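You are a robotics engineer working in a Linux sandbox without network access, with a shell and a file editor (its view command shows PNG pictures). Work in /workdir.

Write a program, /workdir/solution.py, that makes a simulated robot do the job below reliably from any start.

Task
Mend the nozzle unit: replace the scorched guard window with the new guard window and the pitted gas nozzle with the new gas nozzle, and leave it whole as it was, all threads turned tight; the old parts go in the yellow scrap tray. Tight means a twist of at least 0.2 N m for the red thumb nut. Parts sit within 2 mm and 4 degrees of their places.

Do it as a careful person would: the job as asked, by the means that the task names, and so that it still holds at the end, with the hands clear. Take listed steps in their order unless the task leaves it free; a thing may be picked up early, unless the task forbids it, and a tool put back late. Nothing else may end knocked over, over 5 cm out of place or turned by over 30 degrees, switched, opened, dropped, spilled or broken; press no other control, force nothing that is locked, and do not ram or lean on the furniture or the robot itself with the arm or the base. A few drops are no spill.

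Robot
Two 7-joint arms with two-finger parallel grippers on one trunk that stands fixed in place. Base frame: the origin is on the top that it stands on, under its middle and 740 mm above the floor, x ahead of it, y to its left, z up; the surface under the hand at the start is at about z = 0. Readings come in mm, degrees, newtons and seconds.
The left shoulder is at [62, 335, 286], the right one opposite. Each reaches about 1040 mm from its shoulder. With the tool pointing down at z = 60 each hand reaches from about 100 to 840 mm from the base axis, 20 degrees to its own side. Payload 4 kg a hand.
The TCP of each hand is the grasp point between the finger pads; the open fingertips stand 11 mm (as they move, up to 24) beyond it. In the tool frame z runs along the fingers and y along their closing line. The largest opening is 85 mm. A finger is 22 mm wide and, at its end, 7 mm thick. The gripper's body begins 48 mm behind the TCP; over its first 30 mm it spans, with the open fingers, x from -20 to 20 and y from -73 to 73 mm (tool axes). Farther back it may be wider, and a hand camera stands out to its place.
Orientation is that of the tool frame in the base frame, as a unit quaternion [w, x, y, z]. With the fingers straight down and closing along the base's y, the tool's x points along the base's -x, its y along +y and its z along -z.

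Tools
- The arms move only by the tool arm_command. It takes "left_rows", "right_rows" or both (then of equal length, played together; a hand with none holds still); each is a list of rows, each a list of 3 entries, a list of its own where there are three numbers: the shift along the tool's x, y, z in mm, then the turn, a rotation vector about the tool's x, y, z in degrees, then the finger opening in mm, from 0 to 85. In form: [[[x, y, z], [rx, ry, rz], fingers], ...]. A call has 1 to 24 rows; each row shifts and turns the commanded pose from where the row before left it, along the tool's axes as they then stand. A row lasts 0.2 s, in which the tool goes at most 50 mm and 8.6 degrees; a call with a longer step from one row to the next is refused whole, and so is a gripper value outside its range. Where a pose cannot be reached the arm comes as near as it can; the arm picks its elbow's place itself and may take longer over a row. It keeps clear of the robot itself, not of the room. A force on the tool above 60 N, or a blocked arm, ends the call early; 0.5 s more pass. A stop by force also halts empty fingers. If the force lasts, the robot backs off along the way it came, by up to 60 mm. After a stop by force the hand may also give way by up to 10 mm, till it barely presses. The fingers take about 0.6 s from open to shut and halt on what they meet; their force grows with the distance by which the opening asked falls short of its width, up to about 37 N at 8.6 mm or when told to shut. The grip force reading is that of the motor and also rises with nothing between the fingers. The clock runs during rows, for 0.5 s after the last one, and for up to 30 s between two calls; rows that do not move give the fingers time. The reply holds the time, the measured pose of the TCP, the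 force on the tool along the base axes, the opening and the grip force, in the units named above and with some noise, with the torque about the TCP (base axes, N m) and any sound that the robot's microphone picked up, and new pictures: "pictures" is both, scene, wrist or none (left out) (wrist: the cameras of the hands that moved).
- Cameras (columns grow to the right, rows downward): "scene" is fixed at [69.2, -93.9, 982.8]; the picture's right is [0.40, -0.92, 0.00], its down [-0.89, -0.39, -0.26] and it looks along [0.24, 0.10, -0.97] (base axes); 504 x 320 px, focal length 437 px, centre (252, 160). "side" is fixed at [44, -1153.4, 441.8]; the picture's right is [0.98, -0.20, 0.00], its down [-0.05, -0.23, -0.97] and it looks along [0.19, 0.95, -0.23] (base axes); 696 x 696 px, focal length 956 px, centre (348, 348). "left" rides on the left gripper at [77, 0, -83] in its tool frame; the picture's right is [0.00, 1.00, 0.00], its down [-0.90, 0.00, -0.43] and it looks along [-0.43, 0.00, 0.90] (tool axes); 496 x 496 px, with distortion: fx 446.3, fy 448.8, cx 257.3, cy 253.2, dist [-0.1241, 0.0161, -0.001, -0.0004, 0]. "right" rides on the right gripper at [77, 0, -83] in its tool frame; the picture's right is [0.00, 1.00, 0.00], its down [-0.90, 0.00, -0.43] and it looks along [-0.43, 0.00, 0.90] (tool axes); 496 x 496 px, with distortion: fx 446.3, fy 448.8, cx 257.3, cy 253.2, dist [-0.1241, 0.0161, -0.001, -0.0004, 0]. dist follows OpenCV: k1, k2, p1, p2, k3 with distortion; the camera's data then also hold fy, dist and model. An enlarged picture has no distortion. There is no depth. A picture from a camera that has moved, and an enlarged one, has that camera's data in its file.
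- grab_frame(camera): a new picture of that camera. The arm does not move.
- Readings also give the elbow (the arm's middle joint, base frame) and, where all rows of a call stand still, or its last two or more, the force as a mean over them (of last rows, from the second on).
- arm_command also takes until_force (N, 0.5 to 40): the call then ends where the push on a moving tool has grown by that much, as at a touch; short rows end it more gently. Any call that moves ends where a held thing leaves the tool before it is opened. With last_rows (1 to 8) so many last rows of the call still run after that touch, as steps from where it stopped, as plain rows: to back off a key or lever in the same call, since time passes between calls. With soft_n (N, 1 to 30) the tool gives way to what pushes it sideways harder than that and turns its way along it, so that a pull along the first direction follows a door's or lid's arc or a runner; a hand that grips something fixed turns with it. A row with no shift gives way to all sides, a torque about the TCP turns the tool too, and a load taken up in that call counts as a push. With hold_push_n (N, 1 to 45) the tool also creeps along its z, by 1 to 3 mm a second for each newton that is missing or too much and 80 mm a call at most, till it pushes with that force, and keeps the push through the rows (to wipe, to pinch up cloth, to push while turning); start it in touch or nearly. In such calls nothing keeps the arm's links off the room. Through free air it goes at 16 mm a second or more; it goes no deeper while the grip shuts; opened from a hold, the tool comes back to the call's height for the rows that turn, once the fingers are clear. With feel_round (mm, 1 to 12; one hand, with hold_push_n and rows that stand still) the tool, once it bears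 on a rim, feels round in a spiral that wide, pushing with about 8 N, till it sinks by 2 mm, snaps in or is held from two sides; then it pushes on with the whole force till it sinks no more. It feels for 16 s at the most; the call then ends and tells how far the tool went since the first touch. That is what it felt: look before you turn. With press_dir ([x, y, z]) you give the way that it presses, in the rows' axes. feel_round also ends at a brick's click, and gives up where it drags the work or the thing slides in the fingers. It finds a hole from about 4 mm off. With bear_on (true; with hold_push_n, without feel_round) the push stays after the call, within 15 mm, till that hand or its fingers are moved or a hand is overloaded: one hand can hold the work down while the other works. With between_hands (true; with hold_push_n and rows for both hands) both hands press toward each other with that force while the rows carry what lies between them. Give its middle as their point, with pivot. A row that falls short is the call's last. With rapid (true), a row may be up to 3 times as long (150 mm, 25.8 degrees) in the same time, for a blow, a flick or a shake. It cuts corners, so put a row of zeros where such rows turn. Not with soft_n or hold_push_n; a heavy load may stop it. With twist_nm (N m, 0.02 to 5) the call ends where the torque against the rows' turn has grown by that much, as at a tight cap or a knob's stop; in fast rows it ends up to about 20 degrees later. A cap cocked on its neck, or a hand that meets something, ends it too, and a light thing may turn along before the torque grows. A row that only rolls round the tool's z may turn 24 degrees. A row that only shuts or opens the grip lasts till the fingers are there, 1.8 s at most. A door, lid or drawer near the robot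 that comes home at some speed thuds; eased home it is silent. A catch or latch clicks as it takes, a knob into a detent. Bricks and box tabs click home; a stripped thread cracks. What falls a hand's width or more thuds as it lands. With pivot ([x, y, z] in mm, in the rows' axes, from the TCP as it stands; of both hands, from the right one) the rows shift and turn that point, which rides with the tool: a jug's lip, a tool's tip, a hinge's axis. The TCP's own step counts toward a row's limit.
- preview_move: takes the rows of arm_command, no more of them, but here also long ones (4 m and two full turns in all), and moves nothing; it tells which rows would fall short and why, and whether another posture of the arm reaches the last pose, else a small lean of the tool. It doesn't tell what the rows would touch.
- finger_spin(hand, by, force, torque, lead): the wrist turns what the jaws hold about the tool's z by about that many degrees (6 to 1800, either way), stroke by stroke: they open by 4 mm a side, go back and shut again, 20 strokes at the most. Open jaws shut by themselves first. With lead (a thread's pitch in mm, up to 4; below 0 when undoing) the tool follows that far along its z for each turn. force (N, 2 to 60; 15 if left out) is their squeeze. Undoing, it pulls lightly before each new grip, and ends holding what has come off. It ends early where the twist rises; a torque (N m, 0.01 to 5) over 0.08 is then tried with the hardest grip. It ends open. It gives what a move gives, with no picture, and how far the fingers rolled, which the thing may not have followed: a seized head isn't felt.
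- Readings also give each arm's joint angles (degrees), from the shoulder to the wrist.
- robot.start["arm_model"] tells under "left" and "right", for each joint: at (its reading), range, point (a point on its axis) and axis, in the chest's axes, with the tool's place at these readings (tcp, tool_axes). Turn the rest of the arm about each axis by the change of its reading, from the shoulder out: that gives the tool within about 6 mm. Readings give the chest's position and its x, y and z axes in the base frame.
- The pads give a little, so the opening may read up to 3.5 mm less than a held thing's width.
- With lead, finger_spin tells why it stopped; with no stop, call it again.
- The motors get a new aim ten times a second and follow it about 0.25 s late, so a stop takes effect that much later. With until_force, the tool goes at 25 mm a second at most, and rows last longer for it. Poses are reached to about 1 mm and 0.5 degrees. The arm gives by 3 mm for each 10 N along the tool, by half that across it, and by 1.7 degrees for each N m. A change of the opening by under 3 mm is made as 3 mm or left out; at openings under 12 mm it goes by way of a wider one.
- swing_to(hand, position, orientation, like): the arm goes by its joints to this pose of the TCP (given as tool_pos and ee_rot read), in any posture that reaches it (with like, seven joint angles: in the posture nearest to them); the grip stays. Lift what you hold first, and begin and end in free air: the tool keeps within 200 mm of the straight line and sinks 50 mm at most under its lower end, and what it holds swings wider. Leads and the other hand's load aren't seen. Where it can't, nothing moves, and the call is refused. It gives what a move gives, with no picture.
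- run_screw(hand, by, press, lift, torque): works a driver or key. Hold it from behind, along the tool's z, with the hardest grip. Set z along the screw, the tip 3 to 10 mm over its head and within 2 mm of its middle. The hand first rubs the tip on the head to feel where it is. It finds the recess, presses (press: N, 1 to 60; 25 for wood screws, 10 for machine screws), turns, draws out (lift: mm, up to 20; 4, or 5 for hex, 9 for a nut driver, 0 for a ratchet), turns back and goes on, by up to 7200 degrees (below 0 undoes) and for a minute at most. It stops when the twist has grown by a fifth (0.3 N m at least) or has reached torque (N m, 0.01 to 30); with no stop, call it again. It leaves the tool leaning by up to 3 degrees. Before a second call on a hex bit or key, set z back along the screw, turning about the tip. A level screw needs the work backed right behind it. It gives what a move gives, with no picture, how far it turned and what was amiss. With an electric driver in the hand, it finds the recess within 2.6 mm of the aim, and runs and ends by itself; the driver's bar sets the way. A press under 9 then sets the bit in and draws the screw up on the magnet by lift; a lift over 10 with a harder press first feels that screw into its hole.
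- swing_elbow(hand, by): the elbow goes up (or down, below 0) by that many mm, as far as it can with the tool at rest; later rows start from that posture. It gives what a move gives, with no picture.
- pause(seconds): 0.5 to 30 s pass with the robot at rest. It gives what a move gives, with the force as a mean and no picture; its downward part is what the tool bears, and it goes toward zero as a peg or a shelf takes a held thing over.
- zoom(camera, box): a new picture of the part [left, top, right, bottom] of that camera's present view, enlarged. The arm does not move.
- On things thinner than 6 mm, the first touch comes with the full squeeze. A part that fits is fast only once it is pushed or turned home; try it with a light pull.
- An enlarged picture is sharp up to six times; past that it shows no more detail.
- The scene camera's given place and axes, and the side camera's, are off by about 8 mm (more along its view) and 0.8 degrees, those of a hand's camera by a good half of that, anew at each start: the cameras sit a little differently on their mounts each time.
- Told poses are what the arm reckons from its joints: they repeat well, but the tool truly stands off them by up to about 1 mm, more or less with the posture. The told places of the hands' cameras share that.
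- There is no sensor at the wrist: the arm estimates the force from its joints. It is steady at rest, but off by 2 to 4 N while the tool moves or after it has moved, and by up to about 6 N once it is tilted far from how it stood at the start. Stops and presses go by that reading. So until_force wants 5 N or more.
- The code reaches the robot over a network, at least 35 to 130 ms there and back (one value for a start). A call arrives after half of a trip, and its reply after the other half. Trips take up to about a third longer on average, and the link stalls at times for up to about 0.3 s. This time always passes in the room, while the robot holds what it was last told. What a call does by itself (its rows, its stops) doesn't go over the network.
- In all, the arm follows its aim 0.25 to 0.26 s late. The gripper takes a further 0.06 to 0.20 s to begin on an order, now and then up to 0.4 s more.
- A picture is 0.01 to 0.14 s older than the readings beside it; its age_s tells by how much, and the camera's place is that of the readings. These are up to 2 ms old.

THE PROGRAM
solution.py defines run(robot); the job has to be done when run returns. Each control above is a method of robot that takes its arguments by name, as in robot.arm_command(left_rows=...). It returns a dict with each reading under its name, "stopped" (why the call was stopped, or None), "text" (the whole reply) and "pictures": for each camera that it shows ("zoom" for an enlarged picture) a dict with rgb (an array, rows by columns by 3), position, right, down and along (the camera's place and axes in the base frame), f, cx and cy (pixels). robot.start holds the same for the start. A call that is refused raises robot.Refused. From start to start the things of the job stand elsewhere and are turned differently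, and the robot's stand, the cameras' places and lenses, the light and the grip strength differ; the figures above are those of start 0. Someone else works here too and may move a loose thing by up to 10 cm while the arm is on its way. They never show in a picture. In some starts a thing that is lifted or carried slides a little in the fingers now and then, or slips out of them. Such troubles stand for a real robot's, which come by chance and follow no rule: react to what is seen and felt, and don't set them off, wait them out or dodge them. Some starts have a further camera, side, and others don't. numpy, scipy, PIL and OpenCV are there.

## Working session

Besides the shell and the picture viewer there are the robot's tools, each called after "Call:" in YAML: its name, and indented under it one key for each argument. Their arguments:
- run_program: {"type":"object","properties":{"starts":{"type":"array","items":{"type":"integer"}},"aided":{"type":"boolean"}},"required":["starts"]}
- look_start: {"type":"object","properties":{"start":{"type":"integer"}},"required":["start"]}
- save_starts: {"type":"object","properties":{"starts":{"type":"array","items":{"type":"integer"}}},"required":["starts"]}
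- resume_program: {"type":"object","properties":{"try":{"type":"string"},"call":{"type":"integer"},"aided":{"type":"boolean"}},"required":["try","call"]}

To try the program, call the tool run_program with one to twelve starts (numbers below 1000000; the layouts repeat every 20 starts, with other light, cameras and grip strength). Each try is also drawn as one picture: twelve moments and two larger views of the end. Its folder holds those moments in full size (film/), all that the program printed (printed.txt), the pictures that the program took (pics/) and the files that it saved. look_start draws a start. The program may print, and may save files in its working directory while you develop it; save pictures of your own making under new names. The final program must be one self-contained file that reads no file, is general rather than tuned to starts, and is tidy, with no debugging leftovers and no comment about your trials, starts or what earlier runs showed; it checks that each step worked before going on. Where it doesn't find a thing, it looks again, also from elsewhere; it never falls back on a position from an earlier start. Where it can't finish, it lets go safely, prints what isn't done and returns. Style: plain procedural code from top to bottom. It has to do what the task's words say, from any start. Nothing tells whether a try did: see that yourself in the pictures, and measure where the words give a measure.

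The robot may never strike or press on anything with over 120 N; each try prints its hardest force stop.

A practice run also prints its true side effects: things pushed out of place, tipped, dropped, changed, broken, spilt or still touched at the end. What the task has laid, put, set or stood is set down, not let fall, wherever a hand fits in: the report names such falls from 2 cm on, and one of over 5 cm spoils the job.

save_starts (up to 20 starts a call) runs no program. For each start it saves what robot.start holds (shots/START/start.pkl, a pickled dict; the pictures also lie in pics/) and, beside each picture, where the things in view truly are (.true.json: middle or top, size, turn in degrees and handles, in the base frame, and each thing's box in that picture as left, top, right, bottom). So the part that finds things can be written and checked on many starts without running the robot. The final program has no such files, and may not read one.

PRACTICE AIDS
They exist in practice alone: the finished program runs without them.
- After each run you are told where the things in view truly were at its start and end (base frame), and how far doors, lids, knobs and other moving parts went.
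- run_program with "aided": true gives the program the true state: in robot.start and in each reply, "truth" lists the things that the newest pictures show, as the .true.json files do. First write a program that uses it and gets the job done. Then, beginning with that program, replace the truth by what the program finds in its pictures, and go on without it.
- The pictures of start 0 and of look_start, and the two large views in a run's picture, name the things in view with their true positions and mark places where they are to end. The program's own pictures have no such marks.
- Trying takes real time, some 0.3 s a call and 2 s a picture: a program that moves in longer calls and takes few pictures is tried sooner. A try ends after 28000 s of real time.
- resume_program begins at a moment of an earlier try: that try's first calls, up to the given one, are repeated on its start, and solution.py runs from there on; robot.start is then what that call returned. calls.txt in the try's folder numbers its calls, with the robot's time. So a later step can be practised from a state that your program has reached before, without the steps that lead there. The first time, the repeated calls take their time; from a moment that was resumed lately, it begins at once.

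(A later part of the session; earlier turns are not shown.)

```bash
cd /workdir; cat dev/p/c_vision.py dev/p/d_world.py
```

```text
# ---------------------------------------------------------------- pictures

def camera_pose(picture):
    T = pose(*picture["position"])
    T[:3, :3] = Rotation.from_matrix(np.c_[picture["right"], picture["down"], picture["along"]]).as_matrix()
    return T


def make_shot(picture, T):
    """A picture taken from pose T, with the maps that the searches and fits work on."""
    rgb = picture["rgb"].astype(np.float32)
    soft = cv2.GaussianBlur(np.log(rgb + 30), (0, 0), 0.8)
    gx, gy = (cv2.Sobel(soft, -1, dx, 1 - dx) / 8 for dx in (1, 0))
    energy = (gx * gx + gy * gy).sum(axis=2)
    faint = float(np.clip(3 * np.sqrt(np.median(energy)), 0.02, 0.04))
    grain = np.dstack([(gx * gx - gy * gy).sum(axis=2), 2 * (gx * gy).sum(axis=2)])
    grain = cv2.GaussianBlur(grain / (energy[..., None] + 4 * faint ** 2), (0, 0), 1.0)
    red, green, blue = np.moveaxis(np.log(cv2.GaussianBlur(rgb, (0, 0), 0.8) + 12), 2, 0)
    tint = np.dstack([red - green, blue - green, (red + green + blue) / 3])
    beige = tint[cv2.inRange(tint, (-0.1, -0.3, 4.4), (0.16, -0.07, 5.6)) > 0]
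    table = np.median(beige, axis=0) if len(beige) > 2000 else np.float32([0.04, -0.14, 5.15])
    return dict(T=T, f=np.array([picture["f"], picture.get("fy", picture["f"])]),
                c=np.array([picture["cx"], picture["cy"]]), dist=picture.get("dist", np.zeros(5)),
                size=np.array(rgb.shape[1::-1]), soft=soft, faint=faint, grain=grain,
                tint=tint - table, fingers=[])


def project(shot, points):
    q = (points - shot["T"][:3, 3]) @ shot["T"][:3, :3]
    x, y = (np.clip(q[..., k] / np.maximum(q[..., 2], 1e-3), -1.2, 1.2) for k in (0, 1))
    k1, k2, p1, p2, k3 = shot["dist"]
    r2 = x * x + y * y
    gain = 1 + r2 * (k1 + r2 * (k2 + r2 * k3))
    return shot["c"] + shot["f"] * np.stack([x * gain + 2 * p1 * x * y + p2 * (r2 + 2 * x * x),
                                             y * gain + 2 * p2 * x * y + p1 * (r2 + 2 * y * y)], axis=-1)


def in_picture(shot, uv):
    return np.all((uv > 4) & (uv < shot["size"] - 5), axis=-1)


def pixels(image, uv):
    index = np.rint(uv).astype(int)
    return image[np.clip(index[..., 1], 0, image.shape[0] - 1), np.clip(index[..., 0], 0, image.shape[1] - 1)]


def fill(image, uv, value):
    cv2.fillConvexPoly(image, cv2.convexHull(np.rint(uv).astype(np.int32)), float(value))


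def in_sight(shot, points, bodies):
    """Which points the camera sees past the bodies, a list of (shape, pose)."""
    seen = in_picture(shot, project(shot, points))
    rays = shot["T"][:3, 3] - points[seen]
    steps = np.r_[0.7, 1.5, np.arange(3.0, 60, 2.5), np.arange(60.0, 280, 5)]
    steps = np.minimum(steps, np.linalg.norm(rays, axis=1)[:, None] - 40)
    samples = points[seen, None] + unit_length(rays)[:, None] * steps[..., None]
    hidden = np.zeros(len(rays), bool)
    for shape, T in bodies:
        hidden |= inside(shape, apply(inv(T), samples), skin=0.1).any(axis=1)
    seen[seen] = ~hidden
    return seen


def visible_edges(shot, bodies, others):
    """The points on the bodies' edges that are in sight, and their normals in the picture."""
    eye = shot["T"][:3, 3]
    points, directions = [], []
    for shape, T in bodies:
        step = np.clip(np.linalg.norm(eye - T[:3, 3]) / 70, 1.5, 5)
        p, d = sharp_edges(shape, apply(inv(T), eye[None])[0], step)
        points.append(apply(T, p))
        directions.append(d @ T[:3, :3].T)
    points, directions = np.vstack(points), np.vstack(directions)
    seen = in_sight(shot, points, bodies + others)
    points, directions = points[seen], directions[seen]
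    along = unit_length(project(shot, points + 0.2 * directions) - project(shot, points))
    return points, along[:, ::-1] * [1, -1]


def edge_scores(shot, points, normals, moves):
    """How well the edge points lie on like-running picture edges after each of the moves."""
    doubled = np.c_[normals[:, 0] ** 2 - normals[:, 1] ** 2, 2 * normals[:, 0] * normals[:, 1]]
    grain = pixels(shot["grain"], project(shot, apply(moves, points)))
    return (grain * doubled).sum(axis=-1).mean(axis=-1)


def edge_offsets(shot, uv, normals, reach):
    """Pixels along each normal to the nearest clear edge, and that edge's weight."""
    s = np.arange(-reach - 1.0, reach + 1.01, 0.5)
    grid = (uv[:, None] + normals[:, None] * s[:, None]).astype(np.float32)
    profile = cv2.remap(shot["soft"], grid, None, cv2.INTER_LINEAR, borderMode=cv2.BORDER_REPLICATE)
    slope = np.linalg.norm(profile[:, 2:] - profile[:, :-2], axis=2)
    before, here, after, s = slope[:, :-2], slope[:, 1:-1], slope[:, 2:], s[2:-2]
    merit = np.sqrt(here) * ((here >= before) & (here > after)) * np.exp(-(s / reach) ** 2)
    best = np.arange(len(uv)), merit.argmax(axis=1)
    shift = 0.25 * (after - before)[best] / np.maximum((2 * here - before - after)[best], 1e-6)
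    weight = np.clip(here[best] / shot["faint"] - 0.5, 0, 1) * (merit[best] > 0)
    return s[best[1]] + np.clip(shift, -0.25, 0.25), weight


def fit_edges(shot, bodies, others, frame, spans, play):
    """The rigid move that lays the bodies' edges on the picture's, and the share of them that fit.

    Moves are x, y, z, yaw, pitch, roll in frame. They are tried on a grid within
    spans first, then refined; play is how far each is likely to be off."""
    points, normals = visible_edges(shot, bodies, others)
    if len(points) < 25:
        return np.eye(4), 0.0
    back = inv(frame)
    uv = project(shot, points)
    nudges = np.array([frame @ pose(*row) @ back for row in 0.01 * np.eye(6)])
    shifts = (project(shot, apply(nudges, points)) - uv) / 0.01
    steps = 2.5 / (np.sqrt(((shifts * normals).sum(axis=2) ** 2).mean(axis=1) * 2) + 1e-6)
    while np.prod(2 * np.ceil(spans / steps) + 1) > 60000:
        steps *= 1.1
    axes = [np.linspace(-span, span, 2 * int(np.ceil(span / step)) + 1) for span, step in zip(spans, steps)]
    grid = np.stack(np.meshgrid(*axes), axis=-1).reshape(-1, 6)
    moves = np.tile(np.eye(4), (len(grid), 1, 1))
    moves[:, :3, :3] = Rotation.from_euler("ZYX", grid[:, 3:], degrees=True).as_matrix()
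    moves[:, :3, 3] = grid[:, :3]
    few = slice(None, None, 1 + len(points) // 200)
    scores = np.concatenate([edge_scores(shot, points[few], normals[few], frame @ moves[k:k + 2000] @ back)
                             for k in range(0, len(moves), 2000)])
    x = grid[np.argmax(scores - 0.02 * ((grid / (np.array(spans) + 1e-6)) ** 2).sum(axis=1))]
    stiffness = 9.0 / np.maximum(play, 1e-3) ** 2
    for reach in (4, 3, 2.5, 2.5):
        move = frame @ pose(*x) @ back
        if reach != 2.5:
            points, normals = visible_edges(shot, [(shape, move @ T) for shape, T in bodies], others)
            if len(points) < 25:
                return np.eye(4), 0.0
            points = apply(inv(move), points)
        uv = project(shot, apply(move, points))
        offset, weight = edge_offsets(shot, uv, normals, reach)
        nudges = np.array([frame @ pose(*(x + row)) @ back for row in 0.01 * np.eye(6)])
        J = ((project(shot, apply(nudges, points)) - uv) * normals).sum(axis=2).T / 0.01
        change = np.zeros(6)
        for _ in range(5):
            w = weight / (1 + ((offset - J @ change) / (0.3 * reach)) ** 2) ** 2
            change = np.linalg.solve(J.T * w @ J + np.diag(stiffness), J.T * w @ offset - stiffness * x)
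        x = x + change
    return frame @ pose(*x) @ back, float(np.mean(weight * (np.abs(offset - J @ change) < 1.5)))


def colour_map(shot, colours):
    """1 where the picture has one of the named colours, else 0."""
    return np.any([cv2.inRange(shot["tint"], *COLOURS[colour]) for colour in colours.split()], axis=0).astype(np.float32)


def colour_hits(shot, shape, colour, ground, rest, yaws, centre, radius, others):
    """The poses, turned from rest and within radius of centre, that best cover the colour, with scores.

    Round the shape there should be the ground colour or, with none given, any but its own."""
    unknown = np.ones(shot["size"][::-1], np.uint8)
    unknown[1:-1, 1:-1] = 0
    for other, T in others:
        for part in other:
            rims = apply(T, np.vstack([outline(part, level, 20) for level in (0, 1)]))
            if not part["hole"]:
                fill(unknown, project(shot, rims), 1)
    match = colour_map(shot, colour) * (1 - unknown)
    alien = (1 - colour_map(shot, ground)) * (1 - unknown) if ground else match
    step = np.clip(shape[0]["half"][0] / 15 + 2.5, 2.5, 12)
    span = np.arange(-radius, radius + step, step)
    grid = np.stack(np.meshgrid(centre[0] + span, centre[1] + span, [0.0]), axis=-1)[:, :, 0]
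    body = apply(rest, filling(shape, 120))
    ring = apply(rest, outline(dict(shape[0], r=np.add(shape[0]["r"], 1.5 * step)), 1, 2.5 * step))
    spots = grid[cv2.blur(pixels(match, project(shot, grid + body.mean(axis=0))), (11, 11)) > 0.1]
    scores = np.zeros((len(spots), len(yaws)))
    for k, yaw in enumerate(yaws):
        for points, evidence in ((body, match + 0.4 * unknown), (ring, -0.3 * match - 0.5 * alien - 0.15 * unknown)):
            uv = project(shot, apply(pose(yaw=yaw), points) + spots[:, None])
            scores[:, k] += pixels(evidence, uv).mean(axis=1)
    hits = []
    while len(hits) < 12 and scores.size and scores.max() > 0.25:
        best, k = np.unravel_index(scores.argmax(), scores.shape)
        hits.append((pose(*spots[best], yaw=yaws[k]) @ rest, scores[best, k]))
        scores[np.linalg.norm(spots - spots[best], axis=1) < 5 * step] = 0
    return hits


# ---------------------------------------------------------------- what is known

COLOUR_OF = {"old window": "brown", "new window": "brass glass", "old nozzle": "burnt", "new nozzle": "copper",
             "block": "blue", "retainer": "white", "first nut": "red", "second nut": "red",
             "tray": "yellow", "leaflet": "white"}
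SEATS = {"stand": pose(), "old window": pose(z=62), "new window": pose(z=62), "block": pose(z=66),
         "old nozzle": pose(z=86), "new nozzle": pose(z=86), "retainer": pose(z=92),
         "first nut": pose(*STUDS[0], 98), "second nut": pose(*STUDS[1], 98)}
PLATE_TOPS = {"stand": 66, "block": 92, "retainer": 98}
ROUND, PLATES = ("nut", "window", "nozzle"), ("block", "retainer")
TRAY_FLOOR, TRAY_HALF = 4.0, (66, 56)

now = {}        # the robot, its last reply, the working hand, what that holds and how
arms = {}       # for each hand: shoulder, opening asked, camera mount, where it sees the unit
places = {}     # poses of the things that stand free
seated = []     # the parts that make up the unit at present


def kind(name):
    return name.split()[-1]


def where(name):
    if name in seated:
        return arms[now["hand"]]["unit"] @ SEATS[name]
    if name == now["held"]:
        return tool_pose() @ now["in hand"]
    return places[name]


def bodies(names):
    return [(SHAPES[kind(name)], where(name)) for name in names]


def all_but(*names):
    return bodies(name for name in seated + list(places) + [now["held"]] if name and name not in names)


def is_over(T, face, half):
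    return bool(np.all(np.abs((inv(face) @ T)[:2, 3]) < half))


def in_tray(name):
    return name in places and name in SEATS and is_over(places[name], places["tray"], TRAY_HALF)


def on_unit(name, T):
    return name in SEATS and T[2, 3] > 50 and is_over(T, where("stand"), (80, 40))


def quarter_turns(T):
    """0 for a thing that stands upright, 1 for one on its side, 2 for one on its head."""
    return np.rint(1 - T[..., 2, 2]).astype(int)


def measure(shot, name, T, frame, spans, play):
    """The thing's pose near T and how well it fits the picture; (None, 0) if it isn't there."""
    shape, others = SHAPES[kind(name)], all_but(name) + shot["fingers"]
    move, fit = fit_edges(shot, [(shape, T)], others, frame, spans, play)
    points = apply(move @ T, filling(shape, 150))
    points = points[in_sight(shot, points, others)]
    colour = pixels(colour_map(shot, COLOUR_OF[name]), project(shot, points)).sum() / max(len(points), 25)
    there = fit > 0.45 and colour > np.interp(fit, (0.6, 0.85), (0.4, 0.1))
    return (move @ T, fit + min(colour, 0.6)) if there else (None, 0)


def measure_resting(shot, name, T, span):
    """Measures a thing that rests within span of T. On the unit it may sit cocked; elsewhere a plate may lean."""
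    turn = 5 if kind(name) not in ROUND else 12 if quarter_turns(T) == 1 else 0
    askew = kind(name) in PLATES and np.abs(T[2, :3]).max() < 0.997
    cocked = 7 if askew or on_unit(name, T) else 0
    frame = pose(*T[:3, 3], yaw=yaw_of(T))
    best, merit = measure(shot, name, T, frame, (span, span, cocked, turn, cocked, 0),
                          (20, 20, cocked, 2 * turn, cocked, cocked))
    if name == "block" and not cocked and not quarter_turns(T) % 2:
        guess = T @ pose(z=HEIGHTS["block"], roll=180)
        turned_over, fit = measure(shot, name, guess, frame, (span, span, 0, turn, 0, 0), (20, 20, 0, 10, 0, 0))
        if fit > merit + 0.05:
            best, merit = turned_over, fit
    if kind(name) in PLATES and not cocked and T[2, 2] > 0.997 and merit < 1.3 and distance(shot["T"], T) > 200:
        to_beat = merit + 0.1
        for lean in LEANS:
            guess = pose(*(shot["T"] - T)[:2, 3] * lean[2, 3] / shot["T"][2, 3]) @ T @ lean
            leaning, fit = measure(shot, name, guess, guess, (7, 7, 0, 7, 0, 0), (20, 20, 3, 10, 8, 8))
            if fit > to_beat:
                best, merit, to_beat = leaning, fit, fit
    return best, merit


def faces(name):
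    """The level faces a thing may rest on: what they belong to, their colour, their pose, half their size."""
    yield [], "table" if name in SEATS else None, pose(), (np.inf, np.inf)
    if name in SEATS:
        plates = [plate for plate in PLATE_TOPS if plate in seated]
        yield ["tray"], "yellow", places["tray"] @ pose(z=TRAY_FLOOR), TRAY_HALF
        yield plates, None, where("stand") @ pose(z=6), (65, 48)
        for height in (PLATE_TOPS[plates[-1]], STUD_TOP - 3):
            yield plates, None, where("stand") @ pose(z=height), (75, 35)


def candidates(shot, name, rest, face, centre, radius):
    """Poses, with scores, at which the picture's colours suggest the thing, resting in that way on that face."""
    bearers, ground, top, half = face
    if name == "leaflet":
        yaws = yaw_of(where("stand")) + np.r_[-32:33:4, 148:213:4]
    elif kind(name) in ROUND and quarter_turns(rest) != 1:
        yaws = [yaw_of(places.get(name, top))]
    else:
        yaws = yaw_of(places.get(name, top)) + np.arange(-90.0, 90.0, 7.5)
    looks = SHAPES[kind(name)], COLOUR_OF[name], ground
    if name == "new window" and not quarter_turns(rest):
        looks = SHAPES["pane"], "glass", None
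    area = (top[:2, 3], 85) if bearers else (centre, radius)
    hits = colour_hits(shot, *looks, pose(z=top[2, 3]) @ rest, yaws, *area, all_but(name, *bearers) + shot["fingers"])
    if name == "leaflet":       # it faces the unit
        hits = [(T, score) for T, score in hits if (inv(T) @ where("stand"))[2, 3] > 0]
    return [(T, score) for T, score in hits if is_over(T, top, half)][:6]


def spot(shot, name, centre, radius, ways=None, beat=0.0):
    """Searches a picture for a thing and notes its place, if one fits better than beat.

    ways is how many of the ways in which it may rest are tried, the likeliest first."""
    best, body = None, filling(SHAPES[kind(name)], 60)
    for rest, face in list(product(RESTS[kind(name)], faces(name)))[:ways]:
        fits = []
        for guess, score in candidates(shot, name, rest, face, centre, radius):
            T, merit = measure_resting(shot, name, guess, dict(leaflet=24, tray=8).get(name, 5))
            if name == "new window" and quarter_turns(rest):    # the tray's and the stand's rims look much like that
                merit = merit - 0.3 if merit > 1.45 else 0
            if merit > max(beat, 1.3 * ("stand" in face[0])):
                if name not in SEATS or in_sight(shot, apply(T, body), all_but(name) + shot["fingers"]).mean() > 0.4:
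                    fits.append((merit + score, merit, T))
        if fits:
            _, merit, best = max(fits, key=lambda fit: fit[0])
            beat = merit + 0.02
    if best is not None:
        places[name] = best
    return best is not None


def back_in_seat(shot, name):
    """Whether the picture shows the part sitting properly in the unit; it is then noted as seated."""
    if name not in SEATS or distance(places[name], where("stand") @ pose(z=90)) > 130:
        return False
    if any(np.allclose(SEATS[name], SEATS[other]) for other in seated):
        return False
    seat = where("stand") @ SEATS[name]
    T, _ = measure(shot, name, seat, seat, (1, 1, 3, 0, 0, 0), (0.6, 0.6, 5, 0.3, 3, 3))
    if T is None or distance(T, seat) > (2.6 if kind(name) == "nozzle" else 1.8) or angle_between(T[:3, 2], seat[:3, 2]) > 3:
        return False
    del places[name]
    seated.append(name)
    return True


def whole_unit(T):
    names = ("stand", "block", "old nozzle", "retainer", "first nut", "second nut")
    return [(SHAPES[kind(name)], T @ SEATS[name]) for name in names]


def spot_unit(shot, centre, radius):
    """The pose in which a picture shows the whole unit, told by its pair of red nuts, or None."""
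    hits = colour_hits(shot, SHAPES["nut"], "red", None, pose(z=98), [0.0], centre, radius, shot["fingers"])
    nuts = [T for T, score in hits if score > 0.5]
    best, best_fit = None, 0.45
    for A, B in combinations(nuts, 2):
        if abs(distance(A, B) - 104) < 12:
            dx, dy = A[:2, 3] - B[:2, 3]
            T = pose(*(A + B)[:2, 3] / 2, yaw=np.degrees(np.arctan2(dy, dx)))
            move, fit = fit_edges(shot, whole_unit(T), shot["fingers"], T @ pose(z=98),
                                  (8, 8, 14, 3, 0, 0), (10, 10, 15, 5, 1, 1))
            if fit > best_fit:
                best, best_fit = move @ T, fit
    return best


def remeasure_unit(shot):
    """Corrects the unit's place, as the working hand reckons it, if enough of it shows."""
    frame = where("stand")
    move, fit = fit_edges(shot, bodies(seated), all_but(*seated) + shot["fingers"], frame,
                          (1.5, 1.5, 0, 0, 0, 0), (0.8, 0.8, 0, 0.3, 0, 0))
    if fit > 0.5:
        arms[now["hand"]]["unit"] = move @ frame
```

```bash
cd /workdir; cat dev/p/e_motion.py
```

```text
# ---------------------------------------------------------------- room and reach

CELL, MAP_ORIGIN, MAP_SIZE = 2.0, np.array([-200.0, -850.0]), (850, 600)
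POST = [prism(0, 60, 50), box(-95, 88, -28, 28, 0, 115), box(-200, 15, -22, 22, 0, 900)]
ARM_BASE = [prism(0, 900, 56)]
UPPER_ARM, FOREARM, WRIST_TO_TCP = 420.0, 314.0, 310.0
PARKED_JOINTS = [-72, 13, 0, 75, 0, 92, 70]


def cells(points):
    return (points[..., :2] - MAP_ORIGIN) / CELL


def height_map(*without):
    """The height of all that stands on the table, the robot's own post and arm bases included."""
    heights = np.zeros(MAP_SIZE, np.float32)
    fixed = [(POST, pose())] + [(ARM_BASE, pose(*arm["shoulder"][:2])) for arm in arms.values()]
    for shape, T in fixed + all_but(now["held"], *without):
        layer = np.zeros_like(heights)
        for part in sorted(shape, key=lambda part: part["z"][1]):
            rims = apply(T, np.vstack([outline(part, level, 6) for level in (0, 1)]))
            low, high = rims[:, 2].min(), rims[:, 2].max()
            if not part["hole"]:
                for level in np.arange(low, high, 12):
                    fill(layer, cells(rims[rims[:, 2] >= level]), min(high, level + 12))
            elif any(part["half"]):
                fill(layer, cells(rims), low)
        heights = np.maximum(heights, layer)
    return heights


def unmapped_heights(points):
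    """How high things that aren't on the map may stand: low round the unit, tall behind the leaflet and far out."""
    tall = np.ones(points.shape[:-1], bool)
    if "leaflet" in places:
        easel = pose(*places["leaflet"][:2, 3], yaw=yaw_of(places["leaflet"]))
        tall = apply(inv(easel), points)[..., 1] > 50
        tall |= np.linalg.norm(points[..., :2] - where("stand")[:2, 3], axis=-1) > 520
    return np.where(tall, 280.0, 50.0)


def widened(heights, margin):
    size = 2 * int(round(margin / CELL)) + 1
    return cv2.dilate(heights, cv2.getStructuringElement(cv2.MORPH_ELLIPSE, (size, size)))


def hull_points(shape):
    rims = [outline(part, level, 9) for part in shape for level in (0, 1) if not part["hole"]]
    return np.vstack(rims + [filling(shape, 200)])


def posture(hand, tools):
    """For each tool pose, with the elbow up: the wrist's distance from the shoulder, its bend, its roll."""
    wrist = tools[:, :3, 3] - WRIST_TO_TCP * tools[:, :3, 2] - arms[hand]["shoulder"]
    reach = np.linalg.norm(wrist, axis=1)
    cosine = (reach ** 2 + FOREARM ** 2 - UPPER_ARM ** 2) / (2 * reach * FOREARM)
    slope = np.arcsin(wrist[:, 2] / reach) - np.arccos(np.clip(cosine, -1, 1))
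    forearm = np.c_[unit_length(wrist[:, :2]) * np.cos(slope)[:, None], np.sin(slope)]
    hinge = np.cross(forearm, tools[:, :3, 2])
    roll = np.arctan2((hinge * tools[:, :3, 0]).sum(axis=1), -(hinge * tools[:, :3, 1]).sum(axis=1))
    return reach, angle_between(forearm, tools[:, :3, 2]), np.degrees(roll)


def pose_costs(hand, tools, points, maps):
    """How awkward each tool pose is: infinite where it is out of reach or the points would touch.

    maps are height maps, widened by a narrow, a middling and a wide margin."""
    reach, bend, roll = posture(hand, tools)
    cost = (0.4 * np.maximum(np.abs(roll) - 100, 0) + 2 * np.maximum(28 - bend, 0)
            + 0.4 * np.maximum(reach - 600, 0) + 0.03 * np.abs(roll))
    free = (reach > 262) & (reach < 705) & (bend > 10) & (bend < 110) & (np.abs(roll) < 152) & (tools[:, 2, 2] < -0.5)
    placed = apply(tools[free], points)
    touching = [(placed[..., 2] < pixels(heights, cells(placed))).sum(axis=1) for heights in maps]
    cost[free] += np.where(touching[0] > 0, np.inf, 14 * np.sqrt(touching[1]) + 5 * np.sqrt(touching[2]))
    return np.where(free, cost, np.inf)


def margin_maps(*without):
    heights = height_map(*without)
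    return [widened(heights, margin) for margin in (2, 8, 18)]


def room_map(free):
    """For each cell of a map, the distance to the nearest one that is not free."""
    return CELL * cv2.distanceTransform(free.astype(np.uint8), cv2.DIST_L2, 5)


# ---------------------------------------------------------------- moving

class Slipped(Exception):
    """The held part is no longer between the fingers."""


def reading(what):
    return now["reply"][now["hand"] + "_" + what]


def tool_pose():
    w, x, y, z = reading("ee_rot")
    T = pose(*reading("tool_pos"))
    T[:3, :3] = Rotation.from_quat([x, y, z, w]).as_matrix()
    return T


def gripping(name):
    return reading("opening") > GRIPS[kind(name)][0] - 6 and "left the tool" not in (now["reply"].get("stopped") or "")


def rows_through(poses):
    rows, last = [], tool_pose()
    for T in poses:
        shift, turn = np.round([(inv(last) @ T)[:3, 3], turn_between(last, T)], 4).tolist()
        rows.append([shift, turn, arms[now["hand"]]["opening"]])
        last = T
    return rows


def play(poses, **options):
    """Moves the working hand through the poses, a row each. False if the call was stopped."""
    now["reply"] = now["robot"].arm_command(**{now["hand"] + "_rows": rows_through(poses[:24])}, **options)
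    if now["held"] and not gripping(now["held"]):
        raise Slipped
    if now["reply"]["stopped"]:
        return False
    return len(poses) <= 24 or play(straight(tool_pose(), poses[24], 48) + poses[25:], **options)


def straight(start, goal, step):
    """Poses along a straight way, at most step mm and 8 degrees apart."""
    turn = turn_between(start, goal)
    count = int(np.ceil(max(distance(start, goal) / step, np.linalg.norm(turn) / 8, 0.01)))
    poses = []
    for share in np.arange(1, count + 1) / count:
        poses.append(pose(*(start + share * (goal - start))[:3, 3]))
        poses[-1][:3, :3] = start[:3, :3] @ Rotation.from_rotvec(share * turn, degrees=True).as_matrix()
    return poses


def move(goal, step=30, **options):
    return play(straight(tool_pose(), goal, step), **options)


def rise(by, step=30, **options):
    return move(pose(z=by) @ tool_pose(), step, **options)


def set_fingers(opening):
    arms[now["hand"]]["opening"] = opening
    play([tool_pose()])


def wrist_roll():
    return reading("joint angles")[6] * (1 if now["hand"] == "right" else -1)


def way_to(goal):
    """Poses round the shoulder to the goal, each as high as the hand and its load need to pass."""
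    arm, ends = arms[now["hand"]], np.array([tool_pose(), goal])
    x, y = (ends[:, :2, 3] - arm["shoulder"][:2]).T
    radius, azimuth = np.hypot(x, y), np.degrees(np.arctan2(y, x))
    angles = Rotation.from_matrix(ends[:, :3, :3]).as_euler("ZYX", degrees=True)
    angles[:, 2] %= 360
    turn = azimuth[1] - azimuth[0] + posture(now["hand"], ends)[2][1] - wrist_roll()
    angles[1, 0] = angles[0, 0] + turn + wrap(angles[1, 0] - angles[0, 0] - turn)
    ends = np.c_[radius, azimuth, ends[:, 2, 3], angles]
    length = np.hypot(np.ptp(radius), np.radians(np.ptp(azimuth)) * radius.max())
    count = int(np.ceil(max(length / (28 if now["held"] else 42), np.linalg.norm(np.ptp(angles, axis=0)) / 7.8, 1)))
    way = np.array([pose(*arm["shoulder"][:2], yaw=a) @ pose(r, 0, z, yaw - a, pitch, roll)
                    for r, a, z, yaw, pitch, roll in np.linspace(*ends, count + 1)])
    points = hull_points(hand_shape(max(arm["opening"], reading("opening"))))
    if now["held"]:
        points = np.vstack([points, apply(now["in hand"], hull_points(SHAPES[kind(now["held"])]))])
    placed = apply(way, points)
    ground = np.maximum(pixels(widened(height_map(), 18), cells(placed)), unmapped_heights(placed))
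    lifts = np.where(ground > 800, 0, ground + 14 - placed[..., 2]).max(axis=1)
    wrists = way[:, :3, 3] - WRIST_TO_TCP * way[:, :3, 2] - arm["shoulder"]
    lifts = np.maximum(lifts, np.sqrt(np.maximum(275 ** 2 - (wrists[:, :2] ** 2).sum(axis=1), 0)) - wrists[:, 2])
    heights = np.pad(way[:, 2, 3] + np.maximum(lifts, 0), 1, mode="edge")
    way[:, 2, 3] = np.maximum.reduce([heights[:-2], heights[1:-1], heights[2:]])
    way[:, :2, 3] -= unit_length(wrists[:, :2]) * np.maximum(posture(now["hand"], way)[0] - 705, 0)[:, None] * 1.1
    return list(way) + [goal]


def in_reach(poses):
    preview = now["robot"].preview_move(**{now["hand"] + "_rows": rows_through(poses)})
    return "every row is in reach" in preview["text"]


def raise_elbow():
    now["reply"] = now["robot"].swing_elbow(hand=now["hand"], by=300)


def travel(goal, then=None):
    """Goes to the goal over all that is in the way, if it and the pose then are within reach."""
    way = way_to(goal)
    sample = way[:-2:1 + len(way) // 18] + way[-2:] + ([] if then is None else [then])
    if not in_reach(sample):
        raise_elbow()
        if not in_reach(sample):
            return False
    poses = [tool_pose()]
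    for T in way:
        poses += straight(poses[-1], T, 32 if now["held"] else 48)
    if not play(poses[1:]):
        rise(30)
        return False
    return distance(tool_pose(), goal) < 6


def park():
    """Takes the working hand up and out to its own side, with the elbow up and the joints unwound."""
    x, y, _ = arms[now["hand"]]["shoulder"]
    goal = pose(x, y, yaw=72 * np.sign(y)) @ pose(420, 0, 380, -70 * np.sign(y), 0, 180)
    if distance(tool_pose(), goal) > 20 and not travel(goal):
        rise(max(380 - tool_pose()[2, 3], 10))
    if np.abs(np.subtract(reading("joint angles"), PARKED_JOINTS)).max() > 20:
        turn = np.roll(Rotation.from_matrix(goal[:3, :3]).as_quat(), 1)
        try:
            now["reply"] = now["robot"].swing_to(hand=now["hand"], position=goal[:3, 3].tolist(),
                                                 orientation=turn.tolist(), like=PARKED_JOINTS)
        except now["robot"].Refused:
            raise_elbow()


def use(hand):
    if hand != now["hand"]:
        park()
        now["hand"] = hand


# ---------------------------------------------------------------- looking

def look():
    """A picture from the working hand's camera, taken at rest."""
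    play([tool_pose()], pictures="wrist")
    arm, picture, tool = arms[now["hand"]], now["reply"]["pictures"][now["hand"]], tool_pose()
    told = arm.setdefault("told mount", inv(tool) @ camera_pose(picture))
    tool[:3, :3] = camera_pose(picture)[:3, :3] @ told[:3, :3].T
    shot = make_shot(picture, tool @ arm.get("mount", told))
    shot.update(tool=tool, fingers=[(hand_shape(max(reading("opening"), 0))[:6], tool)])
    return shot


def look_at_scene():
    park()
    picture = now["robot"].grab_frame(camera="scene")["pictures"]["scene"]
    return make_shot(picture, now["scene shift"] @ camera_pose(picture))


def views_of(hand, point, height):
    """Tool poses from which the hand's camera sees the point from all sides, and their costs."""
    views = np.array([pose(*point[:2], height, yaw) @ pose(x=0.36 * (height - point[2]) - 35, roll=180)
                      for yaw in range(0, 360, 15)])
    return views, pose_costs(hand, views, hull_points(hand_shape(85)), margin_maps())


def look_over(point, height):
    """Takes a hand over the point and looks; None if neither gets there."""
    for hand in sorted(arms, key=lambda hand: hand != now["hand"])[:1 if now["held"] else 2]:
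        views, costs = views_of(hand, point, height)
        if np.isfinite(costs.min()):
            use(hand)
            costs += 0.2 * np.abs(wrap(yaw_of(views) - yaw_of(tool_pose())))
            if travel(views[costs.argmin()]):
                return look()
    return None


def sweep(centre):
    """Hand camera pictures of the whole table, nearest to centre first, each with the point it shows."""
    points = [np.array([x, y, 0.0]) for x in (190, 400, 610) for y in (-420, -210, 0, 210, 420)]
    for point in sorted(points, key=lambda point: np.linalg.norm(point[:2] - centre)):
        shot = look_over(point, 320)
        if shot is not None:
            yield shot, point


def seen_near(name, point):
    """Looks from close above whether the thing is near the point, and notes its place."""
    shot = look_over([*point, 0], 240)
    return shot is not None and (back_in_seat(shot, name) or spot(shot, name, point, 260))


def find(name):
    """Looks for a thing where it last was, then with the scene camera, then all over the table."""
    last = places.get(name, where("stand"))[:2, 3]
    if name in places and seen_near(name, last):
        return
    if spot(look_at_scene(), name, last, 520) and seen_near(name, places[name][:2, 3]):
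        return
    if not any(spot(shot, name, point, 300) for shot, point in sweep(last)):
        raise RuntimeError(f"the {name} is nowhere to be seen")


def calibrate(hand, guess):
    """Looks at the unit from three sides to learn where the hand's camera and the unit really are."""
    use(hand)
    views, costs = views_of(hand, [*guess[:2, 3], 70], 225 if "leaflet" in places else 300)
    rolls = posture(hand, views)[2]
    sightings = []
    for roll in sorted((-115, 0, 115), key=lambda roll: roll * (1 if hand == "left" else -1)):
        if travel(views[np.argmin(np.abs(rolls - roll) + 1e3 * np.isinf(costs))]):
            shot = look()
            T = spot_unit(shot, guess[:2, 3], 110)
            if T is not None:
                T = fit_edges(shot, whole_unit(T), shot["fingers"], T @ pose(z=98), [0] * 6, (9, 9, 9, 3, 2, 2))[0] @ T
                points = visible_edges(shot, whole_unit(T), shot["fingers"])[0]
                sightings.append((shot, apply(inv(T), points), project(shot, points)))
                guess = pose(*T[:2, 3], yaw=yaw_of(guess) + wrap(2 * (yaw_of(T) - yaw_of(guess))) / 2)
                if abs(wrap(yaw_of(T) - yaw_of(guess))) > 90:
                    sightings[-1][1][:, :2] *= -1

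    def misses(x):
        errors = [project(dict(shot, T=shot["T"] @ pose(*x[:6])), apply(guess @ pose(*x[6:8], yaw=x[8]), points)) - uv
                  for shot, points, uv in sightings]
        return np.concatenate([e.ravel() / np.sqrt(len(e)) for e in errors] + [x[:6] / (30, 30, 30, 2, 2, 2)])

    if len(sightings) < 2:
        return False
    x = least_squares(misses, np.zeros(9)).x
    arms[hand].update(mount=arms[hand]["told mount"] @ pose(*x[:6]), unit=guess @ pose(*x[6:8], yaw=x[8]))
    return np.linalg.norm(misses(x)) < 4


def survey():
    """Finds the unit and all the other things, and calibrates both hand cameras on the unit."""
    for hand in ("left", "right"):
        now["hand"] = hand
        park()
    scene = look_at_scene()
    seen = spot_unit(scene, (400, 0), 500)
    unit = seen
    if unit is None:
        sightings = (spot_unit(shot, point, 300) for shot, point in sweep((300, 0)))
        unit = next((T for T in sightings if T is not None), None)
    if unit is None:
        raise RuntimeError("the nozzle unit is nowhere to be seen")
    unit = pose(*unit[:2, 3], yaw=yaw_of(unit))
    for arm in arms.values():
        arm["unit"] = unit
    seated.extend(["stand", "old window", "block", "old nozzle", "retainer", "first nut", "second nut"])
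    spot(scene, "leaflet", unit[:2, 3], 360)
    for hand in ("left", "right"):
        if not (calibrate(hand, unit) or calibrate(hand, arms[hand]["unit"])):
            raise RuntimeError(f"the {hand} hand's camera gives no clear view of the unit")
    if seen is not None:
        now["scene shift"] = pose(*(where("stand") - unit)[:2, 3])
        scene["T"] = now["scene shift"] @ scene["T"]
    middle = where("stand")[:2, 3]
    if not spot(scene, "leaflet", middle, 360):
        any(spot(shot, "leaflet", point, 360) for shot, point in sweep(middle))
    for name in ("tray", "new window", "new nozzle"):
        if not spot(scene, name, middle, 520, ways=1):
            find(name)
    rows, columns = np.indices(MAP_SIZE)
    uv = project(scene, np.dstack([MAP_ORIGIN + CELL * np.dstack([columns, rows]), 0 * rows]))
    now["bare table"] = pixels(cv2.medianBlur(colour_map(scene, "table"), 3), uv) * in_picture(scene, uv)
```

```bash
cd /workdir; sed -n 1,300p dev/p/f_job.py
```

```text
# ---------------------------------------------------------------- planning grips

# The height of a part's foot at which it is free of the unit.
FREE_AT = {"nut": STUD_TOP, "window": 66, "nozzle": 92, "block": STUD_TOP, "retainer": 134}
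# How the hand may lean against the axis of a part that stands upright, lies, or stands on its head.
LEANS_OF_GRIP = ((0, 15, -15, 30, -30), (-50, -57, 43, 90, -90, 70, -70, 120, -120), (40, -40, 0, 20, -20))
DOWN = (0, 0, -1)


def grasp(name, lean):
    """The tool's pose in a part's frame, for a grip that leans about the closing line."""
    width, _, tips = GRIPS[kind(name)]
    sine, cosine = np.sin(np.radians(lean)), np.cos(np.radians(lean))
    aside, past = (9 * sine, 0) if abs(lean) <= 30 else (0, 5)
    return (pose(z=tips + abs(11 * sine) - aside * sine + past * cosine, pitch=lean, roll=180)
            @ pose(x=aside, z=past - fingertip(width)))


def held_as(name, grip):
    """The part's pose in the tool's frame; a round part's x axis is taken along the closing line."""
    return inv(grip) @ pose(yaw=np.degrees(np.arctan2(grip[1, 1], grip[0, 1])) * (kind(name) in ROUND))


def hand_points(name):
    width, opening, _ = GRIPS[kind(name)]
    return np.vstack([hull_points(hand_shape(opening)), hull_points(hand_shape(width)[:2])])


def spins(name, step):
    return np.array([pose(yaw=yaw) for yaw in range(0, 360, step if kind(name) in ROUND else 180)])


def stroke_poses(hand, nut, grip):
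    """The tool round a nut, at every 20 degrees of a stroke, from its anticlockwise end."""
    x, y = nut[:2, 3] - arms[hand]["shoulder"][:2]
    middle = np.degrees(np.arctan2(y, x)) - yaw_of(grip)
    return np.array([pose(*nut[:3, 3], yaw=middle + turn) for turn in range(140, -141, -20)]) @ grip


def aside_goals(name):
    """Poses on bare table with room round the part and nothing under its way to the unit, and their costs."""
    room = room_map(now["bare table"] * (height_map(name) == 0))
    passage = room_map(height_map(name, *seated) == 0)
    x, y = where("stand")[:2, 3]
    spots = [(x + dx, y + dy) for dx in range(-300, 301, 25) for dy in range(-300, 301, 25)]
    goals = np.array([pose(*at, yaw=yaw) for at in spots if pixels(room, cells(np.array(at))) > 35
                      for yaw in ([0] if kind(name) in ROUND else range(0, 180, 30))]).reshape(-1, 4, 4)
    gaps = pixels(room, cells(apply(goals, outline(SHAPES[kind(name)][0], 0, 15)))).min(axis=1)
    costs = 2.5 * np.maximum(55 - gaps, 0) + 0.3 * np.linalg.norm(goals[:, :2, 3] - (x, y), axis=1)
    costs += 0.4 * np.maximum(160 - goals[:, 0, 3], 0)
    costs += 0.7 * np.maximum(80 - pixels(passage, cells(np.linspace(goals[:, :2, 3], (x, y), 12))).min(axis=0), 0)
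    best = [k for k in np.argsort(costs) if gaps[k] > 15][:120:1 if kind(name) not in ROUND else 3]
    return goals[best], costs[best]


def goals_for(name, destination):
    """The poses in which the part may end, and their costs.

    One that has fallen over is stood up, by way of lying where it can be gripped again if need be."""
    if destination == "unit":
        turns = spins(name, 10) if kind(name) in ROUND else pose()[None]
        return where("stand") @ SEATS[name] @ turns, np.zeros(len(turns))
    if destination == "tray":
        spots = [(x, y) for x in (-32, -16, 0, 16, 32) for y in (-18, 0, 18)]
        goals = places["tray"] @ np.array([pose(x, y, TRAY_FLOOR) for x, y in spots])
        costs = np.array([32.0 - abs(x) + abs(y) / 2 for x, y in spots])
    else:
        goals, costs = aside_goals(name)
    rests = RESTS[kind(name)][:(1, 3, 4)[quarter_turns(where(name))]]
    turns = np.array([turn @ rest for turn in spins(name, 20) for rest in rests])
    goals, costs = (goals[:, None] @ turns).reshape(-1, 4, 4), np.repeat(costs, len(turns))
    if destination == "aside" and len(rests) > 1:
        lying, maps = quarter_turns(goals) == 1, margin_maps(name)
        next_grips = [pose_costs(hand, goals[lying] @ turn @ grasp(name, -57), hand_points(name), maps)
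                      for hand in arms for turn in spins(name, 90)]
        costs[lying] += np.min(next_grips, axis=0, initial=200)
        costs += 400 * quarter_turns(goals)
    return goals, costs


def placing_costs(hand, name, in_hand, goals, destination, maps):
    """The cost of bringing a part, held as in_hand, to each of the goals."""
    points = hand_points(name)
    if destination != "unit":
        points = np.vstack([points, apply(in_hand, hull_points(SHAPES[kind(name)]))])
        return pose_costs(hand, pose(z=1) @ goals @ inv(in_hand), points, maps)
    if angle_between(in_hand[:3, 2], DOWN) > (4 if kind(name) == "nut" else 38):
        return np.full(len(goals), np.inf)
    if kind(name) == "nut":
        tools = stroke_poses(hand, goals[0], inv(in_hand))
        return np.full(len(goals), pose_costs(hand, tools, points, margin_maps(name, *seated)).mean())
    return pose_costs(hand, goals @ inv(in_hand), points, maps)


def plan_grips(name, destination):
    """Ways to grip the part from which it can be taken to the destination: (hand, grasp), best first."""
    T, maps, (goals, goal_costs) = where(name), margin_maps(name), goals_for(name, destination)
    top_end = pose(z=HEIGHTS[kind(name)] + 2, roll=180) if quarter_turns(T) == 2 else pose()
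    plans = []
    for lean in LEANS_OF_GRIP[quarter_turns(T)]:
        for hand in arms:
            grasps = spins(name, 10) @ top_end @ grasp(name, lean)
            tools = T @ grasps
            costs = pose_costs(hand, tools, hand_points(name), maps) + 3 * angle_between(tools[:, :3, 2], DOWN)
            costs += 0.05 * np.abs(wrap(yaw_of(tools) - yaw_of(tool_pose()))) if hand == now["hand"] else 45
            costs[np.abs(tools[:, 2, 1]) > 0.36] = np.inf
            onward = None
            for k in np.argsort(costs)[:18:3] if kind(name) in ROUND else (0, 1):
                if np.isfinite(costs[k]) and (onward is None or kind(name) not in ROUND):
                    placing = placing_costs(hand, name, held_as(name, grasps[k]), goals, destination, maps)
                    onward = np.min(goal_costs + placing, initial=np.inf)
                if np.isfinite(costs[k]) and np.isfinite(onward):
                    plans.append((costs[k] + onward, hand, grasps[k]))
        if plans and min(plan[0] for plan in plans) < 45 + goal_costs.min():
            break
    return [plan[1:] for plan in sorted(plans, key=lambda plan: plan[0])]


def plan_drag(name):
    """A hand, its pose with an edge of the shut fingertips over the part, and the shift to drag that by; or None."""
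    T, maps, points = where(name), margin_maps(name), hull_points(hand_shape(0))
    behind_tips = points[points[:, 2] < fingertip(0) - 20]      # the tips themselves may reach under the unit
    body = apply(T, hull_points(SHAPES[kind(name)]))
    middle = (body.min(axis=0) + body.max(axis=0))[:2] / 2
    top = body[np.linalg.norm(body[:, :2] - middle, axis=1) < 25, 2].max()
    room = np.minimum(room_map(now["bare table"] * (height_map(name) == 0)), 40)
    ways = np.array([pose(yaw=yaw)[:3, 0] for yaw in range(0, 360, 15)])
    merits = np.mean([pixels(room, cells(body + far * ways[:, None])) for far in (25, 50, 75)], axis=(0, 2))
    merits -= 20 * np.rint(abs(T[2, 1])) * ways @ T[:3, 2]      # a block on its side tips onto its underside
    edges = np.array([pose(0, 0, 0, yaw, lean, 180) @ pose(x=-11 * np.sign(lean), z=-fingertip(0))
                      for yaw in range(0, 360, 10) for lean in (12, -12, 25, -25, 38, -38, 50, -50)])
    for way in ways[np.argsort(-merits)[:8]]:
        tools, drag = pose(*middle + 6 * way[:2], top + 4) @ edges, pose(*70 * way)
        costs = {hand: pose_costs(hand, tools, behind_tips, maps) + pose_costs(hand, drag @ tools, points, maps)
                 + np.abs(angle_between(tools[:, :3, 2], DOWN) - 25) for hand in arms}
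        hand = min(costs, key=lambda hand: costs[hand].min())
        if np.isfinite(costs[hand].min()):
            return hand, tools[costs[hand].argmin()], drag
    return None


# ---------------------------------------------------------------- picking up

def still_there(shot, name, span):
    """Measures a thing anew; False if it is more than span from where it was taken to be."""
    before = where(name)
    if name in seated:
        remeasure_unit(shot)
        return True
    T, merit = measure_resting(shot, name, before, span if name == "tray" else min(span, 4))
    if T is not None:
        places[name] = T
    if merit < 1.25 and not spot(shot, name, before[:2, 3], 160, beat=merit + 0.05) and T is None:
        rise(50)
        find(name)
        return False
    return distance(before, places[name]) < span and np.linalg.norm(turn_between(before, places[name])) < 2.5 * span


def approach(name, hand, grip):
    """Brings the open fingers round the part, looking on the way. False if that did not work."""
    use(hand)
    set_fingers(GRIPS[kind(name)][1])
    top = apply(where(name), hull_points(SHAPES[kind(name)]))[:, 2].max()
    over = top + 8 - apply(where(name) @ grip, hand_points(name))[:, 2].min()
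    if not travel(pose(z=max(over + 35, 65)) @ where(name) @ grip, then=where(name) @ grip):
        return False
    if abs(wrist_roll() - posture(hand, tool_pose()[None])[2][0]) > 100:    # the arm has wound itself up
        park()
        return False
    if not still_there(look(), name, 6):
        return False
    if move(pose(z=over) @ where(name) @ grip, 15) and still_there(look(), name, 3):
        unhindered = move(where(name) @ grip, 5, until_force=9)
        if (unhindered or distance(tool_pose(), where(name) @ grip) < 1.5) and still_there(look(), name, 2.5):
            return True
    rise(over)
    return False


def take(name, grip):
    """Notes the part between the shut fingers as held; they have centred it and squared it up."""
    x, _, z = (inv(tool_pose()) @ where(name) - inv(grip))[:3, 3]
    places.pop(name, None)
    if name in seated:
        seated.remove(name)
    now.update({"held": name, "in hand": pose(x, 0, z) @ held_as(name, grip)})


def let_go(T):
    """Opens the fingers and notes the part as left at T."""
    name, now["held"] = now["held"], None
    places[name] = T
    set_fingers(GRIPS[kind(name)][1])


def draw_back(name):
    """Takes the open hand up from the part and looks where that has come to rest."""
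    rise(HEIGHTS[kind(name)] + 50)
    shot = look()
    if back_in_seat(shot, name):
        remeasure_unit(shot)
    elif on_unit(name, places[name]):
        find(name)
    else:
        still_there(shot, name, 4)


def look_round(name):
    """Looks for a part that has fallen or been dragged, and at all the loose things that it may have hit."""
    find(name)
    for other in [other for other in places if other not in (name, "leaflet")]:
        seen_near(other, places[other][:2, 3])


def after_slip(name):
    """Lets go of whatever the fingers have shut on instead, and looks for the part."""
    print(f"the {name} slipped out of the fingers")
    places[name], now["held"] = pose(*where(name)[:2, 3], yaw=yaw_of(where(name))), None
    play([tool_pose()] * 3)
    if reading("opening") > 11:
        rise(-tool_pose()[2, 3], 3, until_force=6)
    set_fingers(GRIPS[kind(name)][1])
    look_round(name)


def drag_clear(name):
    """Sets the shut fingertips on a part that can't be gripped where it lies, and drags it toward free room."""
    plan = None if in_tray(name) or on_unit(name, where(name)) else plan_drag(name)
    if plan is None:
        return False
    print(f"the {name} can't be gripped where it lies and is dragged clear")
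    hand, tool, drag = plan
    use(hand)
    set_fingers(0)
    if travel(pose(z=30) @ drag @ tool, then=tool):
        if move(tool, 5, until_force=7):
            rise(-25, 3, until_force=7)
        move(drag @ tool_pose(), 4, hold_push_n=10)
        rise(60)
    set_fingers(GRIPS[kind(name)][1])
    look_round(name)
    return True


def foot_height():
    return where(now["held"])[2, 3]


def measure_held(shot):
    """Updates how the part sits between the fingers. That it has slid down or swung must show clearly."""
    name, tool = now["held"], shot["tool"]
    width, _, tips = GRIPS[kind(name)]
    pads, T = pose(*(tool @ pose(z=fingertip(width) - 4))[:3, 3], yaw=yaw_of(tool)), tool @ now["in hand"]
    best, merit = measure(shot, name, T, pads, (3, 0, 0, 0, 0, 0), (1.5, 0.4, 0.5, 0.2, 1, 0.7))
    to_beat = merit + 0.1
    for slide, swing in product(range(3, min(int(HEIGHTS[kind(name)] - tips), 22), 6), (0, 8)):
        slid, merit = measure(shot, name, pose(z=-slide) @ T, pads, (1.5, 0, 3, 0, swing, 0),
                              (0.4 + swing / 10, 0.4, 10, 0.2, 1 + swing / 2, 0.7))
        if merit > to_beat + 0.005 * swing:
            best, to_beat = slid, merit + 0.03
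    if best is not None:
        now["in hand"] = inv(tool) @ best
    return best is not None


def pick(name, destination, misses):
    """Grips and lifts the part. False if it is not in the hand afterwards."""
    plans = plan_grips(name, destination) or plan_grips(name, "aside")
    if (not plans or misses % 5 == 4) and drag_clear(name):
        return False
    if not plans:
        if name in places:
            find(name)
        return False
    hand, grip = plans[misses // 2 % len(plans)]
    if not approach(name, hand, grip):
        return False
    set_fingers(0)
    if abs(reading("opening") - GRIPS[kind(name)][0] + 1) > 3.5:
        set_fingers(GRIPS[kind(name)][1])
        rise(HEIGHTS[kind(name)] + 10)
        return False
    origin, opening = where(name), reading("opening")
    take(name, grip)
    gripped = now["in hand"]
    rise(15, 10)
    measure_held(look())
    if distance(now["in hand"], gripped) > 5 or reading("opening") < opening - 2:
        print(f"the {name} slid in the fingers and is gripped anew")
        rise(origin[2, 3] - 8 - foot_height(), 2, until_force=6)
        let_go(origin)
        draw_back(name)
        return False
    if on_unit(name, origin) and foot_height() < FREE_AT[kind(name)] + 6:
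        rise(FREE_AT[kind(name)] + 8 - foot_height(), 10)
    return True


# ---------------------------------------------------------------- putting down
```

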